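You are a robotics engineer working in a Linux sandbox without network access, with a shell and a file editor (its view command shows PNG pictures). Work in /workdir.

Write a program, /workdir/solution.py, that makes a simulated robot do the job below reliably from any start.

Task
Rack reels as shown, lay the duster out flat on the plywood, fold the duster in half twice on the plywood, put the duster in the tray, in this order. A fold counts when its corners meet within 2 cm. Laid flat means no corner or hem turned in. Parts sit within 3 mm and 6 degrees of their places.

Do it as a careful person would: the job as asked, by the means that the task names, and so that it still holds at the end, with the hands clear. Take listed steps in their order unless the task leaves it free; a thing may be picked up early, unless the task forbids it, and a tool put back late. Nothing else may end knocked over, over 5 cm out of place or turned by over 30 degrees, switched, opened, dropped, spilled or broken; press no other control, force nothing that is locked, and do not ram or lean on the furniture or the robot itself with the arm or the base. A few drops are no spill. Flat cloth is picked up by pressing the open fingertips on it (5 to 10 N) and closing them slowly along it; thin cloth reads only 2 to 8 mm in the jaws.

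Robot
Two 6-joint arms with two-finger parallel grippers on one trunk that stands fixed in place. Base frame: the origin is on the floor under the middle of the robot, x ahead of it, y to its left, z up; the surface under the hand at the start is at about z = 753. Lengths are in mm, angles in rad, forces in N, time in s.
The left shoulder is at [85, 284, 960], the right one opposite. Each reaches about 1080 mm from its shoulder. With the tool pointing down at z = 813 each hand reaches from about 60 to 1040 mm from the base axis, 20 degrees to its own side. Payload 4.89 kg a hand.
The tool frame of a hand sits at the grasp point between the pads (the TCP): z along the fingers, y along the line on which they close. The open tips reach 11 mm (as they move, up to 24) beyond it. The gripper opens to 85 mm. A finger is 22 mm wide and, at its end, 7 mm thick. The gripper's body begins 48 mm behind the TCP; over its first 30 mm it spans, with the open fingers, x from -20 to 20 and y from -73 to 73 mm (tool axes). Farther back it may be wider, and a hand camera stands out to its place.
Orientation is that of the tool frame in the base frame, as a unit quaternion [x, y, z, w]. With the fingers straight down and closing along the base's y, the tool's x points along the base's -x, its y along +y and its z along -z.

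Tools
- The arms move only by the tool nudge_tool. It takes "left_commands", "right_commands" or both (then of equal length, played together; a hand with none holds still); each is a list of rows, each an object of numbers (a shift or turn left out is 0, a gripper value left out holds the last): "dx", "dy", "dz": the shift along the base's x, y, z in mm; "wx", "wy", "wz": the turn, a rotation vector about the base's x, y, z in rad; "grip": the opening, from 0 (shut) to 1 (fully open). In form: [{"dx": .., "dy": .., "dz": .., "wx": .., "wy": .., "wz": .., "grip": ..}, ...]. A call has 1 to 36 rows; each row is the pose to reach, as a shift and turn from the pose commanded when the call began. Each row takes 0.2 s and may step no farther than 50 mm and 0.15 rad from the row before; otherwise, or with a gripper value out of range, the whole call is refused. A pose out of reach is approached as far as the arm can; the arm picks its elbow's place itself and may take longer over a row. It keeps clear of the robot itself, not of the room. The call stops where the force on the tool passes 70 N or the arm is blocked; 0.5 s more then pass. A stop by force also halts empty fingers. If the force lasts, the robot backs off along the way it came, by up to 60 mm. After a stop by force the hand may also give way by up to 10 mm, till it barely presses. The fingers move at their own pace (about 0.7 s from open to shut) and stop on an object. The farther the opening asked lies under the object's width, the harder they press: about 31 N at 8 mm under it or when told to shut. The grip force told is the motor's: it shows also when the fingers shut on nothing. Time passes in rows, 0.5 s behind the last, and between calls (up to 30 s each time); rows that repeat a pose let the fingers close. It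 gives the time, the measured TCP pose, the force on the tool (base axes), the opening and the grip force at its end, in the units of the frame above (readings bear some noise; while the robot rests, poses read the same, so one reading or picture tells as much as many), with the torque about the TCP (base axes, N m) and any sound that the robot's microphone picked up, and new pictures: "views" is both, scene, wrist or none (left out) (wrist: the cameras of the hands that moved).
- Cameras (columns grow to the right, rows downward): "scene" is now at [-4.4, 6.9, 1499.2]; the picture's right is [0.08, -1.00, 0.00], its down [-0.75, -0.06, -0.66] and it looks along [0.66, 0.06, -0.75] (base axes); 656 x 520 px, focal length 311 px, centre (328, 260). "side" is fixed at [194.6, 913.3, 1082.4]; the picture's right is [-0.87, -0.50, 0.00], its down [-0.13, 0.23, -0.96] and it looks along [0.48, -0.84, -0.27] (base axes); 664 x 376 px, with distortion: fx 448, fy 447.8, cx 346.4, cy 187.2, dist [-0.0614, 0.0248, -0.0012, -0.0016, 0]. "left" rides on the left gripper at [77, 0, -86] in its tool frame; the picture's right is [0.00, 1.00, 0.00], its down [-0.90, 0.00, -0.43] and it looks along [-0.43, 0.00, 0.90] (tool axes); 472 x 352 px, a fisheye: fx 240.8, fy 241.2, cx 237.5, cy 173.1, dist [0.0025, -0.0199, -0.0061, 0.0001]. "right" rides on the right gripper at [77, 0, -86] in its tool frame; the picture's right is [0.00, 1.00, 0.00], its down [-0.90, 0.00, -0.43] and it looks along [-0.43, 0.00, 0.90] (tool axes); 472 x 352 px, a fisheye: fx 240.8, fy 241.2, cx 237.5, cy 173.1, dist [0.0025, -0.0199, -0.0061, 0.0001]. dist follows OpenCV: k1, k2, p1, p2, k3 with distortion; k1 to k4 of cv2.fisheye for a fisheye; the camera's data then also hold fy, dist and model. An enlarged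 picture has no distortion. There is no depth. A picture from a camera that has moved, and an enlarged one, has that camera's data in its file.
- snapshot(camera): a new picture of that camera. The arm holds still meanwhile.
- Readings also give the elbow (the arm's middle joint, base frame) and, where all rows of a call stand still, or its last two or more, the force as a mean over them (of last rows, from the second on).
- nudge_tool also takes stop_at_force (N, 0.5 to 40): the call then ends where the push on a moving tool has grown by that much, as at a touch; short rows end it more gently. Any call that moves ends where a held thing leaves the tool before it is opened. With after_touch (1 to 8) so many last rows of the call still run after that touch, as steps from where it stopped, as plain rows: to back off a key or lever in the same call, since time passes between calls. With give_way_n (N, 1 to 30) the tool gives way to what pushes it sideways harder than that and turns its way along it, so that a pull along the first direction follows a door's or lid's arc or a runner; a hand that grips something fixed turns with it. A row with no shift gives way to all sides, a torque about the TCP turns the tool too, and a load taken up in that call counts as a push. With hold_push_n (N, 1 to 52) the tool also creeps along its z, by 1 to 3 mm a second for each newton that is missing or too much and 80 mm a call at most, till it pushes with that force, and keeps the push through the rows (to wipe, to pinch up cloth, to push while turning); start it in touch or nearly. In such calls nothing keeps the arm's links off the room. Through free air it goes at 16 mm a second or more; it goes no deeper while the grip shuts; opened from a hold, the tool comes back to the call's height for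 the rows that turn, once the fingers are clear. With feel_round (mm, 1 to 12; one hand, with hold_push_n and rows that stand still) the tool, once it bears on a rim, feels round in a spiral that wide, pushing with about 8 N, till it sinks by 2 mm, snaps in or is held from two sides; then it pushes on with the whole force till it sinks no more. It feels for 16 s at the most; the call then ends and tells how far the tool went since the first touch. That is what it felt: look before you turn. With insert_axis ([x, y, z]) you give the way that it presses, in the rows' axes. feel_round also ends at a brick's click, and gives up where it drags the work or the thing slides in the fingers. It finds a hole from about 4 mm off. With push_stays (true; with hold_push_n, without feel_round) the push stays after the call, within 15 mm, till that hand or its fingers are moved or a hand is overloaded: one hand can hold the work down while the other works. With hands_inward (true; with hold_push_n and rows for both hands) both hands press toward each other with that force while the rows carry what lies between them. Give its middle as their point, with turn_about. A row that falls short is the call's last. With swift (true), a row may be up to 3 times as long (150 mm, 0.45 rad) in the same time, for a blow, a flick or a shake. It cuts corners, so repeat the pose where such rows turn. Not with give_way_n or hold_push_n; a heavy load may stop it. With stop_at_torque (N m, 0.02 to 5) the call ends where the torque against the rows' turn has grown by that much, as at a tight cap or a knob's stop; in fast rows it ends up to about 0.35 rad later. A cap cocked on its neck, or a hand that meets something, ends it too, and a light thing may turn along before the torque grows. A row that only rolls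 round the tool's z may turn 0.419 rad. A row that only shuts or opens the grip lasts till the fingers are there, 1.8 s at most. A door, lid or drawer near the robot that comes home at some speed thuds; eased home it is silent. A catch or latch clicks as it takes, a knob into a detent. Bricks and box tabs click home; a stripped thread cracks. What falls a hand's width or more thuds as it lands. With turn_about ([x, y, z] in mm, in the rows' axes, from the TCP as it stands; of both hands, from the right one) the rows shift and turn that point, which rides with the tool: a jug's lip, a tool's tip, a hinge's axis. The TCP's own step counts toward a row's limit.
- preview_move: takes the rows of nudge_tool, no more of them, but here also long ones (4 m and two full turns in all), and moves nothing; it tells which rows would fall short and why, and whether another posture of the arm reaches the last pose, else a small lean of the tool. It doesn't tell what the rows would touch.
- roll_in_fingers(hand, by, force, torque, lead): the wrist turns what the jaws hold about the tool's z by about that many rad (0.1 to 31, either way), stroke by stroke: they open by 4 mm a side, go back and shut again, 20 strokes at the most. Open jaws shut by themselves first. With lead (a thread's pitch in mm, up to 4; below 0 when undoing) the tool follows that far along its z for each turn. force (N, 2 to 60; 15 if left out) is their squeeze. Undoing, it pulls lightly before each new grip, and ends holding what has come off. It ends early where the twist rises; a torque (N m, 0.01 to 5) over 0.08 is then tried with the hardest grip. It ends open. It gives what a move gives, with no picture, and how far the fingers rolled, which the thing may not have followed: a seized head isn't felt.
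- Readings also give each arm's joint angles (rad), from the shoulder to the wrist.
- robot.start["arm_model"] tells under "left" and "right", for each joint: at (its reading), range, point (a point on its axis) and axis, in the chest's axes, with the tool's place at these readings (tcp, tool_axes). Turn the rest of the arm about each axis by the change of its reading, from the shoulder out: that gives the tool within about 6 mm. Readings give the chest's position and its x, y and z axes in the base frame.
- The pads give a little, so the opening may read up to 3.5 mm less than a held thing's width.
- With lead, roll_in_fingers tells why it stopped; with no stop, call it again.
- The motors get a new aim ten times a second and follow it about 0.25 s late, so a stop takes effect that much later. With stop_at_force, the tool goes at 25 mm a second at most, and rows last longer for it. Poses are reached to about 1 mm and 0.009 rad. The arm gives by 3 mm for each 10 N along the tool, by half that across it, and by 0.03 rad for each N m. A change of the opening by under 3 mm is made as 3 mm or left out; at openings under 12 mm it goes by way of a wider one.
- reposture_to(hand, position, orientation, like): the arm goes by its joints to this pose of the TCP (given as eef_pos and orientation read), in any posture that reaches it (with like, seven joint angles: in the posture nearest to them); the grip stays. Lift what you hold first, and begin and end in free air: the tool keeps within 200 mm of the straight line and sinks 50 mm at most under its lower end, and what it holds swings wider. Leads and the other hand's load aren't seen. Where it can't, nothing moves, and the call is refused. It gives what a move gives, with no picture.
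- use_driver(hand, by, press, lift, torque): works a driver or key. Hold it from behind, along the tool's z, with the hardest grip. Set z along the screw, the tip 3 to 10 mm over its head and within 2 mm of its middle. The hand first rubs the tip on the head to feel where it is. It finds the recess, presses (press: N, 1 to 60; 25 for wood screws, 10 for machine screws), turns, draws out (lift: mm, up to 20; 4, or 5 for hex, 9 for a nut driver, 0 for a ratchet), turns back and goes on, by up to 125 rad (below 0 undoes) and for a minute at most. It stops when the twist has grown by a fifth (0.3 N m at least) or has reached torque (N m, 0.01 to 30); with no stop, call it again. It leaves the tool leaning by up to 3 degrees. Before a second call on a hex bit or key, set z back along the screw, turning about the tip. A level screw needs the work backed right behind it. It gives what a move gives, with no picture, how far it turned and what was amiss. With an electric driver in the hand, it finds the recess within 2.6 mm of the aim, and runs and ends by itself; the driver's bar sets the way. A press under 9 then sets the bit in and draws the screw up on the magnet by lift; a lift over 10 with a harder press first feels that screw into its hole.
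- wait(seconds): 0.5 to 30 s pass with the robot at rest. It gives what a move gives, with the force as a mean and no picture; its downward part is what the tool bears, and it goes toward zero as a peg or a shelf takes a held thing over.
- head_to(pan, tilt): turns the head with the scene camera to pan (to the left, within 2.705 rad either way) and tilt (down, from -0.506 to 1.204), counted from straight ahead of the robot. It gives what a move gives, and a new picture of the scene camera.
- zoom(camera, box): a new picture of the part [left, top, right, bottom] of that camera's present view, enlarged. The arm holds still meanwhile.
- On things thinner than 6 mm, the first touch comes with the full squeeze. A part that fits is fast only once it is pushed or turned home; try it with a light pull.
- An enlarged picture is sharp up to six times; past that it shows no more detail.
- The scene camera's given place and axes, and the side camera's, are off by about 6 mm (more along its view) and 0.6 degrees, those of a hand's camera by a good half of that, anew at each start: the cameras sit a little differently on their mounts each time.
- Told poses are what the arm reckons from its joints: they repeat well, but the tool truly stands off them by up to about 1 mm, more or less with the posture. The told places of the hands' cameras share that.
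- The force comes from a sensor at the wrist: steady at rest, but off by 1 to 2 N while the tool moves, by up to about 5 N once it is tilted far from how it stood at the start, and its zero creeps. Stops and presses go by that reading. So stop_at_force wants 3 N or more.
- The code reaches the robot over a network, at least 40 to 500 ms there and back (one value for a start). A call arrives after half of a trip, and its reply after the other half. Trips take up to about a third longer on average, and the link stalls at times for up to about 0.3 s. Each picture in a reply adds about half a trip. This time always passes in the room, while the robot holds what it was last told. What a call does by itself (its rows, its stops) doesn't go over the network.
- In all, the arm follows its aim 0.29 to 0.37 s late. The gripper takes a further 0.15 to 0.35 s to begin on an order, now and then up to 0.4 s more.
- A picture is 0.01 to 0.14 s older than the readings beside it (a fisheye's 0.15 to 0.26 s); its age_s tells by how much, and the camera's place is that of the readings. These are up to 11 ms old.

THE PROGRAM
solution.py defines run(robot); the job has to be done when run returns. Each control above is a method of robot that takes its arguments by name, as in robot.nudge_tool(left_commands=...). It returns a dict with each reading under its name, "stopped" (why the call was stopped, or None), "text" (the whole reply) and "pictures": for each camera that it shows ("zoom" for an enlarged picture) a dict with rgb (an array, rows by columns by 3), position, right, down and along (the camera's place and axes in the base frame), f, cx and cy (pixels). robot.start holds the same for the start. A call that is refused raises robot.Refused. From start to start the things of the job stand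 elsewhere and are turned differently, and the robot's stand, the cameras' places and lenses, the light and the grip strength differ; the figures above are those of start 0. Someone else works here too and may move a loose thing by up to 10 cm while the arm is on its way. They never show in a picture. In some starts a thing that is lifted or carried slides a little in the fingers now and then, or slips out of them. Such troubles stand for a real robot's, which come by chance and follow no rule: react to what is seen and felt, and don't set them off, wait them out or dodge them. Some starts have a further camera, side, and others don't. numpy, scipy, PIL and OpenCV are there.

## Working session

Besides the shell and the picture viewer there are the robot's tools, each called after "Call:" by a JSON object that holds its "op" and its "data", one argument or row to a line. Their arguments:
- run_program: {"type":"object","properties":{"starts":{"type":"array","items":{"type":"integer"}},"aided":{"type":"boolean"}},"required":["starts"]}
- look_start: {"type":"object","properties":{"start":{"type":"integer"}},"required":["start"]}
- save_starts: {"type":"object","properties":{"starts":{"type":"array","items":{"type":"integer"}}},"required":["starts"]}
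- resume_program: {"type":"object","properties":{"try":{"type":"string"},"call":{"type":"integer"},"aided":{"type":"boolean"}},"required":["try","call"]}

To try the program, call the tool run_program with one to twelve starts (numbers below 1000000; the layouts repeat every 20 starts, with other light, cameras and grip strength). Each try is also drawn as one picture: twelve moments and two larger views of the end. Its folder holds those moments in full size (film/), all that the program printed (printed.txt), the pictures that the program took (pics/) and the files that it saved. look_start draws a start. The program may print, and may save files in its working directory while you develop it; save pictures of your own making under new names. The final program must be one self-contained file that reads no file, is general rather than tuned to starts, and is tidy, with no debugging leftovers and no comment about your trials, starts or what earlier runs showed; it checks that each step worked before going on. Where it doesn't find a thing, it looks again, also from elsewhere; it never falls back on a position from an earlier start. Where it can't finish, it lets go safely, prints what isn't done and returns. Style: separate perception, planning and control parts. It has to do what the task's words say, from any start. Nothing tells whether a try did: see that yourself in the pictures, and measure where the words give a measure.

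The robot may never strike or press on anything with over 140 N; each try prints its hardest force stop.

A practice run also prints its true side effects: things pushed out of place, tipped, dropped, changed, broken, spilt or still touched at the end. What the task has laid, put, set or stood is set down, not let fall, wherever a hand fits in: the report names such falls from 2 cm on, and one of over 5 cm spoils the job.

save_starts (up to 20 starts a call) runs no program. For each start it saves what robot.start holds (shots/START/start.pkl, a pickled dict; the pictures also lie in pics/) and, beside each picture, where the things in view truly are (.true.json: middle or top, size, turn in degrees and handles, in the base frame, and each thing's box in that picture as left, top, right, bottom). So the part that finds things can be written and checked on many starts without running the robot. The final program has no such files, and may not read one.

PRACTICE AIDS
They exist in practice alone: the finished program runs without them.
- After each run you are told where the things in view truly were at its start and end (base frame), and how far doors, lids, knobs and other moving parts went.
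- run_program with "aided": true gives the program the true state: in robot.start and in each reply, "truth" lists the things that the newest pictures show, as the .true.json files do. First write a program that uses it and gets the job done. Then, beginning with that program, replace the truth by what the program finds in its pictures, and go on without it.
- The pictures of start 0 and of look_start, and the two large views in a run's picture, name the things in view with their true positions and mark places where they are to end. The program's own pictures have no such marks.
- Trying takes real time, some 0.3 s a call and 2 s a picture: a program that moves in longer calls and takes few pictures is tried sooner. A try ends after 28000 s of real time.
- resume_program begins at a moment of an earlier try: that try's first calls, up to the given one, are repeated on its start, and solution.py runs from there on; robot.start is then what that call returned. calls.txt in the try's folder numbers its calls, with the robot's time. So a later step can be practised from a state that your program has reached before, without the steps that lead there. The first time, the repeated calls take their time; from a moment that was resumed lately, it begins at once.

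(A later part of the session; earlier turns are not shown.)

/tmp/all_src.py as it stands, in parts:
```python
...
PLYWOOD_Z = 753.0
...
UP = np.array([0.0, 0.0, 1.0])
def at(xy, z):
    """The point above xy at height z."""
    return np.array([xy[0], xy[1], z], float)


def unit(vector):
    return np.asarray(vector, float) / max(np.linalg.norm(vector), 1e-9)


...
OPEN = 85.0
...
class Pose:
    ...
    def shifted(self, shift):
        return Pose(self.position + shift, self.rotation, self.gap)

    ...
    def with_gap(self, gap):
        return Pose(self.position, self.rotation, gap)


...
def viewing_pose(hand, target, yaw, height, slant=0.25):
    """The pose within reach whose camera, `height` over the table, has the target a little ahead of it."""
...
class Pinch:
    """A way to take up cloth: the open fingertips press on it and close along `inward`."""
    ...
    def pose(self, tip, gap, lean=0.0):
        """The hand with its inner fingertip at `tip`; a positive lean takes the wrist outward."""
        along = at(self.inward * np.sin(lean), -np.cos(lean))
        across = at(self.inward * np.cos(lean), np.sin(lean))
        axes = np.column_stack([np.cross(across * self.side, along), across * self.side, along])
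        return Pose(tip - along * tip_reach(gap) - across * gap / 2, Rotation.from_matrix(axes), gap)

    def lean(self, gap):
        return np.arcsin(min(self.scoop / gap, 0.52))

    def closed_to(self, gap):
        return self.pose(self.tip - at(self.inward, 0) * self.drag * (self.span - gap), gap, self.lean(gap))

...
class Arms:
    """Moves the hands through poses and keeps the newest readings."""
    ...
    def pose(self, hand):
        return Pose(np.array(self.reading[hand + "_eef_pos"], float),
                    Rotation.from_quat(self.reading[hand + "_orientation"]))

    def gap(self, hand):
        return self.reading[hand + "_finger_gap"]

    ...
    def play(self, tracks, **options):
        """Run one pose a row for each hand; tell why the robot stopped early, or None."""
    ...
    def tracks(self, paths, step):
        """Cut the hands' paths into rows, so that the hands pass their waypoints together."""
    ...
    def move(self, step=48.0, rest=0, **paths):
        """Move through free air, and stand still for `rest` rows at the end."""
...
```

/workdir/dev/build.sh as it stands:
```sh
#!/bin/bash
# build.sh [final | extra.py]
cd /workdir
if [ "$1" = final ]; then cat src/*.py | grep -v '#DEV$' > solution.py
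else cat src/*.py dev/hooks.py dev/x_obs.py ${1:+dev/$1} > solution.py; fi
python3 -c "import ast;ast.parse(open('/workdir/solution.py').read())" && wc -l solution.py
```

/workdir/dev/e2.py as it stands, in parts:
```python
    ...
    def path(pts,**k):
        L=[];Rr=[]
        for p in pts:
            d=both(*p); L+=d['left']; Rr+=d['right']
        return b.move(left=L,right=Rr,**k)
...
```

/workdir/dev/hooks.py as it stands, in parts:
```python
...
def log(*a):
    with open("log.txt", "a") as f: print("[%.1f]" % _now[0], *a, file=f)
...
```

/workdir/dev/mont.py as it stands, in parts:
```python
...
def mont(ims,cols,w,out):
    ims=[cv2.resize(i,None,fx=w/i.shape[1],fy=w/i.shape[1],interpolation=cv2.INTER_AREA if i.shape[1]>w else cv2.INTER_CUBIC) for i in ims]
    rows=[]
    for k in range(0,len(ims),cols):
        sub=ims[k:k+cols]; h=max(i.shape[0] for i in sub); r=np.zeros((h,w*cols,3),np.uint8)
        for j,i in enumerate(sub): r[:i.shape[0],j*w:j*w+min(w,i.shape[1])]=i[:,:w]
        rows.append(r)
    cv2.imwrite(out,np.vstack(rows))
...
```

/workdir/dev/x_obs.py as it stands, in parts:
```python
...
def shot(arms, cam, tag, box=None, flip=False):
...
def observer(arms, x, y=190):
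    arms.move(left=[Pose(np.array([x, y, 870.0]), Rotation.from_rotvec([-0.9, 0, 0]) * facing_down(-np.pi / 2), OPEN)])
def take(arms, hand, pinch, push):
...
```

View /workdir/dev/o.png

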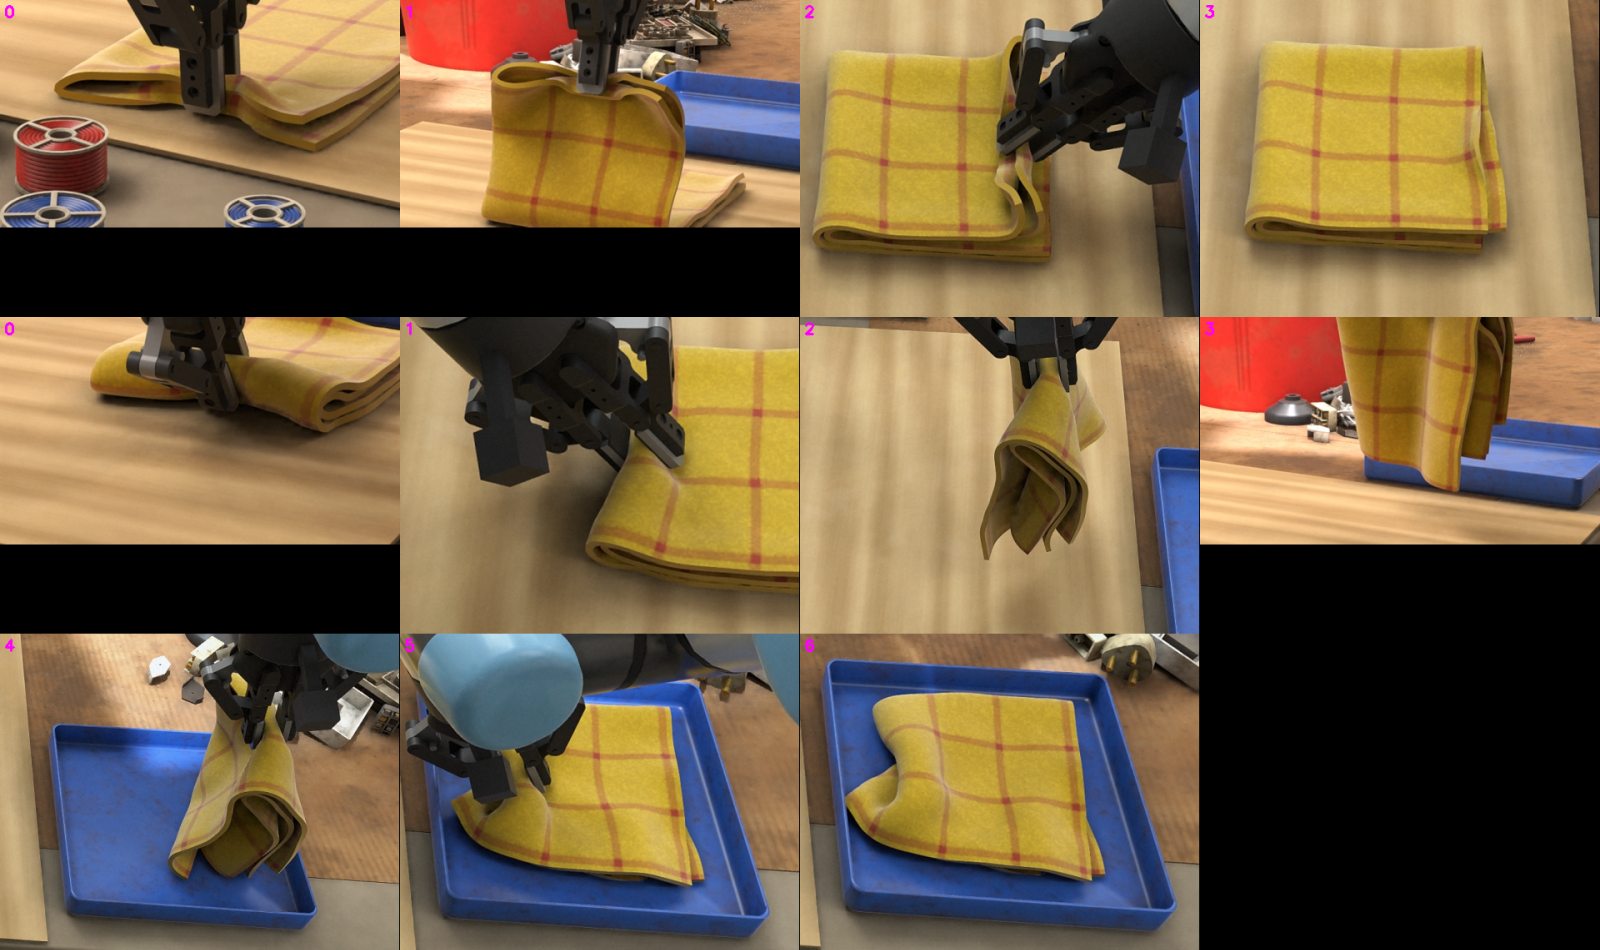

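```bash
cd /workdir && cat > dev/x_carry.py <<'E'
def corner_carry(robot, a, span, drag, scoop, bite, h=14, push=8, lean_air=0.0, lean_end=0.3, rel=22, way=None, off=(0, 0), zend=18, L=185, shift=10):
    arms = Arms(robot); S = lambda tag, box=[175, 60, 300, 160]: shot(arms, "left", tag, box, flip=True)
    C = np.array([[503, 45], [504, -108], [651, -108], [653, 38]], float) + [-4, 0]; tray = np.array([578, -302.])
    observer(arms, 540, 150)
    diag = unit(C[3] - C[1]); inward = diag if way is None else unit(way)
    pinch = Pinch(at(C[1] + off + inward * a, PLYWOOD_Z + h), inward, 1, span, bite, drag, scoop)
    take(arms, "right", pinch, push); S("held"); g = arms.gap("right")
    tip = pinch.tip - at(inward, 0) * drag * (span - g)
    tip = tip + arms.pose("right").position - pinch.closed_to(g).position
    W = lambda base, ahead, up, lean: pinch.pose(base + at(diag * ahead, up), g, lean).with_gap(None)
    l0 = pinch.lean(g); goal = tip + at(tray + diag * shift - C.mean(axis=0), 1)
    arms.move(step=25, right=[W(tip, 10, 50, l0), W(tip, 50, 130, lean_air), W(tip, 100, L + 45, lean_air)]); S("hang", [150, 0, 325, 160])
    arms.move(step=30, right=[W(goal, L - 25, L + 45, lean_air)]); S("over", [175, 20, 300, 140])
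    B = [195, 55, 290, 130]
    arms.move(step=20, right=[W(goal, L - 25, L - 15, lean_air), W(goal, L * 0.62, L * 0.68, lean_air)]); S("touch", [175, 20, 300, 140])
    arms.move(step=20, right=[W(goal, L * 0.28, L * 0.38, lean_end), W(goal, 8, 30, lean_end)]); S("low", B)
    arms.move(step=15, right=[W(goal, 0, 3, lean_end)]); S("down", B); log(arms.reading["right_force"])
    arms.play({"right": [pinch.pose(goal + UP * 3 + at(inward, 0) * drag * (w - g), w, lean_end) for w in np.arange(g + 5, g + rel + 1, 5)]}); S("open", B); log(arms.reading["right_force"])
    p = arms.pose("right")
    arms.play(arms.tracks({"right": [p.shifted(at(-inward * 10, 25)), p.shifted(at(-inward * 15, 110))]}, 30))
    arms.move(right=[viewing_pose("right", tray, 0, 300).with_gap(OPEN)], rest=1); shot(arms, "right", "END", flip=True)
E
cp dev/x_carry.py dev/x_c.py; echo 'def _dev(robot): corner_carry(robot, a=48, span=56, drag=0, scoop=14, bite=(8,20), lean_end=0.4)' >> dev/x_c.py; dev/build.sh x_c.py
```

```text
1217 solution.py
```

Call:
{"op": "resume_program", "data": {
  "try": "017_start0",
  "call": 46,
  "aided": true
}}

```text
start 0: the program ran to its end; ended at 140 s after 20 calls; force stops 0; side effects: none; picture: runs/019_start0/film.png
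truly, at the start (base frame, mm): reel rack middle [814.0, 392.0, 795.0], turned 85.0 degrees; large red reel middle [680.0, 369.0, 762.0], turned -77.0 degrees; large green reel middle [678.0, 286.0, 762.0], turned -169.0 degrees; large blue reel middle [671.0, 478.0, 762.0], turned -104.0 degrees; medium red reel middle [599.0, 299.0, 762.0], turned -101.0 degrees; medium green reel middle [498.0, 451.0, 762.0], turned -20.0 degrees; medium blue reel middle [556.0, 372.0, 762.0], turned 31.0 degrees; small red reel middle [507.0, 516.0, 762.0], turned 79.0 degrees; small green reel middle [595.0, 459.0, 762.0], turned 118.0 degrees; small blue reel middle [480.0, 329.0, 762.0], turned -114.0 degrees; duster middle [712.0, 77.0, 771.0], its own corners [[668.0, 107.0, 756.0], [689.0, 0.0, 756.0], [818.0, -20.0, 758.0], [689.0, 206.0, 757.0]], 36% lying open; plywood top [655.0, 40.0, 753.0], turned -90.0 degrees; tray top [578.0, -302.0, 754.0], turned -90.0 degrees; tray middle [578.0, -302.0, 765.0], turned -90.0 degrees
truly, at the end (base frame, mm): reel rack middle [814.0, 392.0, 795.0], turned 85.0 degrees; large red reel middle [680.0, 369.0, 762.0], turned -77.0 degrees; large green reel middle [678.0, 286.0, 762.0], turned -169.0 degrees; large blue reel middle [671.0, 478.0, 762.0], turned -104.0 degrees; medium red reel middle [599.0, 299.0, 762.0], turned -101.0 degrees; medium green reel middle [498.0, 451.0, 762.0], turned -20.0 degrees; medium blue reel middle [556.0, 372.0, 762.0], turned 31.0 degrees; small red reel middle [507.0, 516.0, 762.0], turned 79.0 degrees; small green reel middle [595.0, 459.0, 762.0], turned 118.0 degrees; small blue reel middle [480.0, 329.0, 762.0], turned -114.0 degrees; duster middle [581.0, -295.0, 766.0], its own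 corners [[504.0, -367.0, 776.0], [508.0, -363.0, 757.0], [512.0, -375.0, 759.0], [511.0, -376.0, 765.0]], 26% lying open; plywood top [655.0, 40.0, 753.0], turned -90.0 degrees; tray top [578.0, -302.0, 754.0], turned -90.0 degrees; tray middle [578.0, -302.0, 765.0], turned -90.0 degrees; plug middle [716.0, -445.0, 768.0], turned 67.0 degrees; casing middle [755.0, -414.0, 762.0], turned 27.0 degrees
```

```bash
cd /workdir && cat runs/019_start0/log.txt
```

```text
[123.0] closed [0. 0. 1.] 10.0
[123.0] held [525. -76. 758.] [[-12, -13, 37], [-1, -11, 15], [3, -8, 7]] max 18 top 795.0 gap 10.0
[126.4] hang [595.  -6. 990.] [[5, 3, 39], [5, -5, 17], [6, -6, 8]] max 9 top 1029.0 gap 9.6
[128.7] over [ 649. -227.  995.] [[5, 3, 39], [5, -5, 17], [6, -6, 8]] max 9 top 1034.0 gap 9.6
[131.1] touch [ 617. -260.  890.] [[5, 3, 39], [5, -4, 17], [6, -5, 8]] max 8 top 929.0 gap 9.6
[133.5] low [ 541. -333.  790.] [[-7, -9, 39], [0, -9, 17], [3, -8, 8]] max 11 top 829.0 gap 9.2
[134.6] down [ 536. -339.  765.] [[-7, -9, 38], [0, -9, 16], [4, -8, 7]] max 11 top 803.0 gap 9.2
[134.6] [0.8, 1.0, 4.3]
[136.2] open [ 526. -352.  757.] [[-4, -3, 39], [-3, -8, 16], [1, -6, 7]] max 9 top 796.0 gap 30.3
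[136.2] [1.0, 1.2, 3.7]
[140.0] END [ 508. -363.  757.] [[-4, -4, 19], [3, -13, 8], [4, -12, 2]] max 13 top 782.0 gap 84.7
```

View /workdir/runs/019_start0/sheet.png

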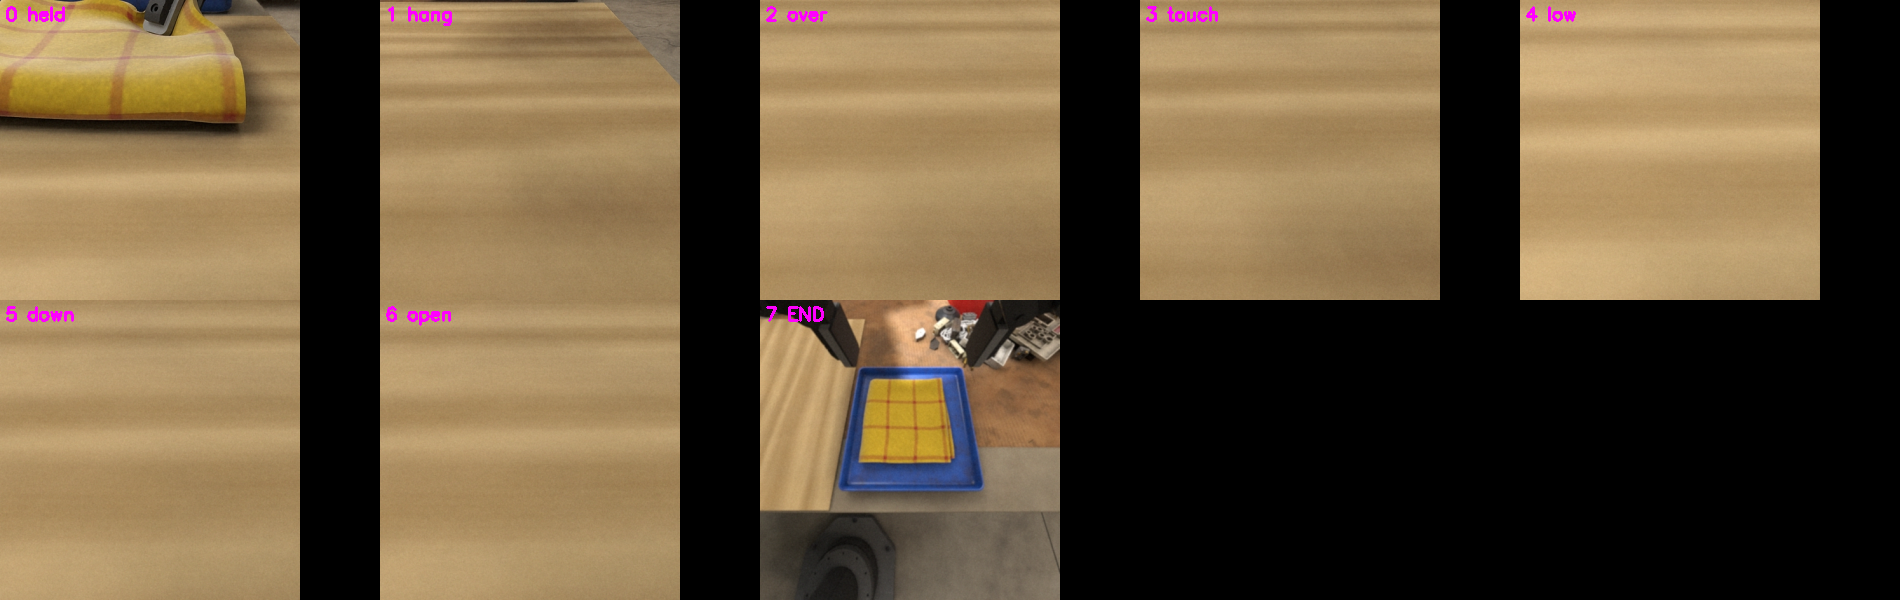

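```bash
cd /workdir && ls runs/019_start0/film; python3 - <<'E'
import glob,sys,cv2
sys.path.insert(0,'dev'); from mont import mont
F=sorted(glob.glob('runs/019_start0/film/*'))
ims=[cv2.imread(f) for f in F]; print([i.shape for i in ims])
mont([i[int(i.shape[0]*.3):int(i.shape[0]*.68),int(i.shape[1]*.42):int(i.shape[1]*.85)] for i in ims[2:12]],5,380,'dev/o.png')
E
cat runs/019_start0/moves.txt | cut -c1-200
```

```text
00_111s.png
01_111s.png
02_117s.png
03_117s.png
04_123s.png
05_123s.png
06_131s.png
07_131s.png
08_140s.png
09_140s.png
10_140s.png
11_140s.png
[(400, 640, 3), (400, 640, 3), (400, 640, 3), (400, 640, 3), (400, 640, 3), (400, 640, 3), (400, 640, 3), (400, 640, 3), (400, 640, 3), (400, 640, 3), (400, 640, 3), (400, 640, 3)]
1 [114.1] {'left_commands': 13} | l [540.1 149.4 870.4] F[-2.3  2.2 -0.2] gap 85.1 gf 0.1 
2 [116.8] {'right_commands': 10} | r [512.1 -96.9 793.4] F[0.1 0.3 0.9] gap 56.2 gf 0.1 
3 [118.8] {'right_commands': 7, 'hold_push_n': 8} | r [514.3 -94.7 780.1] F[-0.6 -0.7  5.9] gap 56.2 gf 0.5 
4 [123.0] {'right_commands': 13, 'hold_push_n': 8} | r [521.6 -86.7 781.6] F[0.  0.  8.1] gap 10.0 gf 29.2 
6 [126.4] {'right_commands': 13} | r [ 601.7   -7.2 1014.2] F[ 0.7 -0.2 -0.7] gap 9.6 gf 27.7 
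8 [128.7] {'right_commands': 8} | r [ 655.8 -228.3 1019. ] F[ 1.7  0.1 -0.8] gap 9.6 gf 27.6 
10 [131.1] {'right_commands': 8} | r [ 623.6 -260.4  914.6] F[ 0.7 -0.2 -0.1] gap 9.6 gf 27.2 
12 [133.5] {'right_commands': 8} | r [ 540.3 -340.7  814.8] F[0.6 0.3 0.4] gap 9.2 gf 27.0 
14 [134.6] {'right_commands': 2} | r [ 535.3 -346.9  789.2] F[0.8 1.  4.3] gap 9.2 gf 27.2 
16 [136.2] {'right_commands': 4} | r [ 528.6 -352.4  783.3] F[1.  1.2 3.7] gap 30.3 gf 1.1 
18 [137.7] {'right_commands': 4} | r [ 517.4 -363.1  892.3] F[0.1 0.2 0.6] gap 30.0 gf 0.1 
19 [140.0] {'right_commands': 8} | r [ 580.1 -301.7  963.7] F[ 0.5 -0.3  0.1] gap 84.7 gf 0.1 
```

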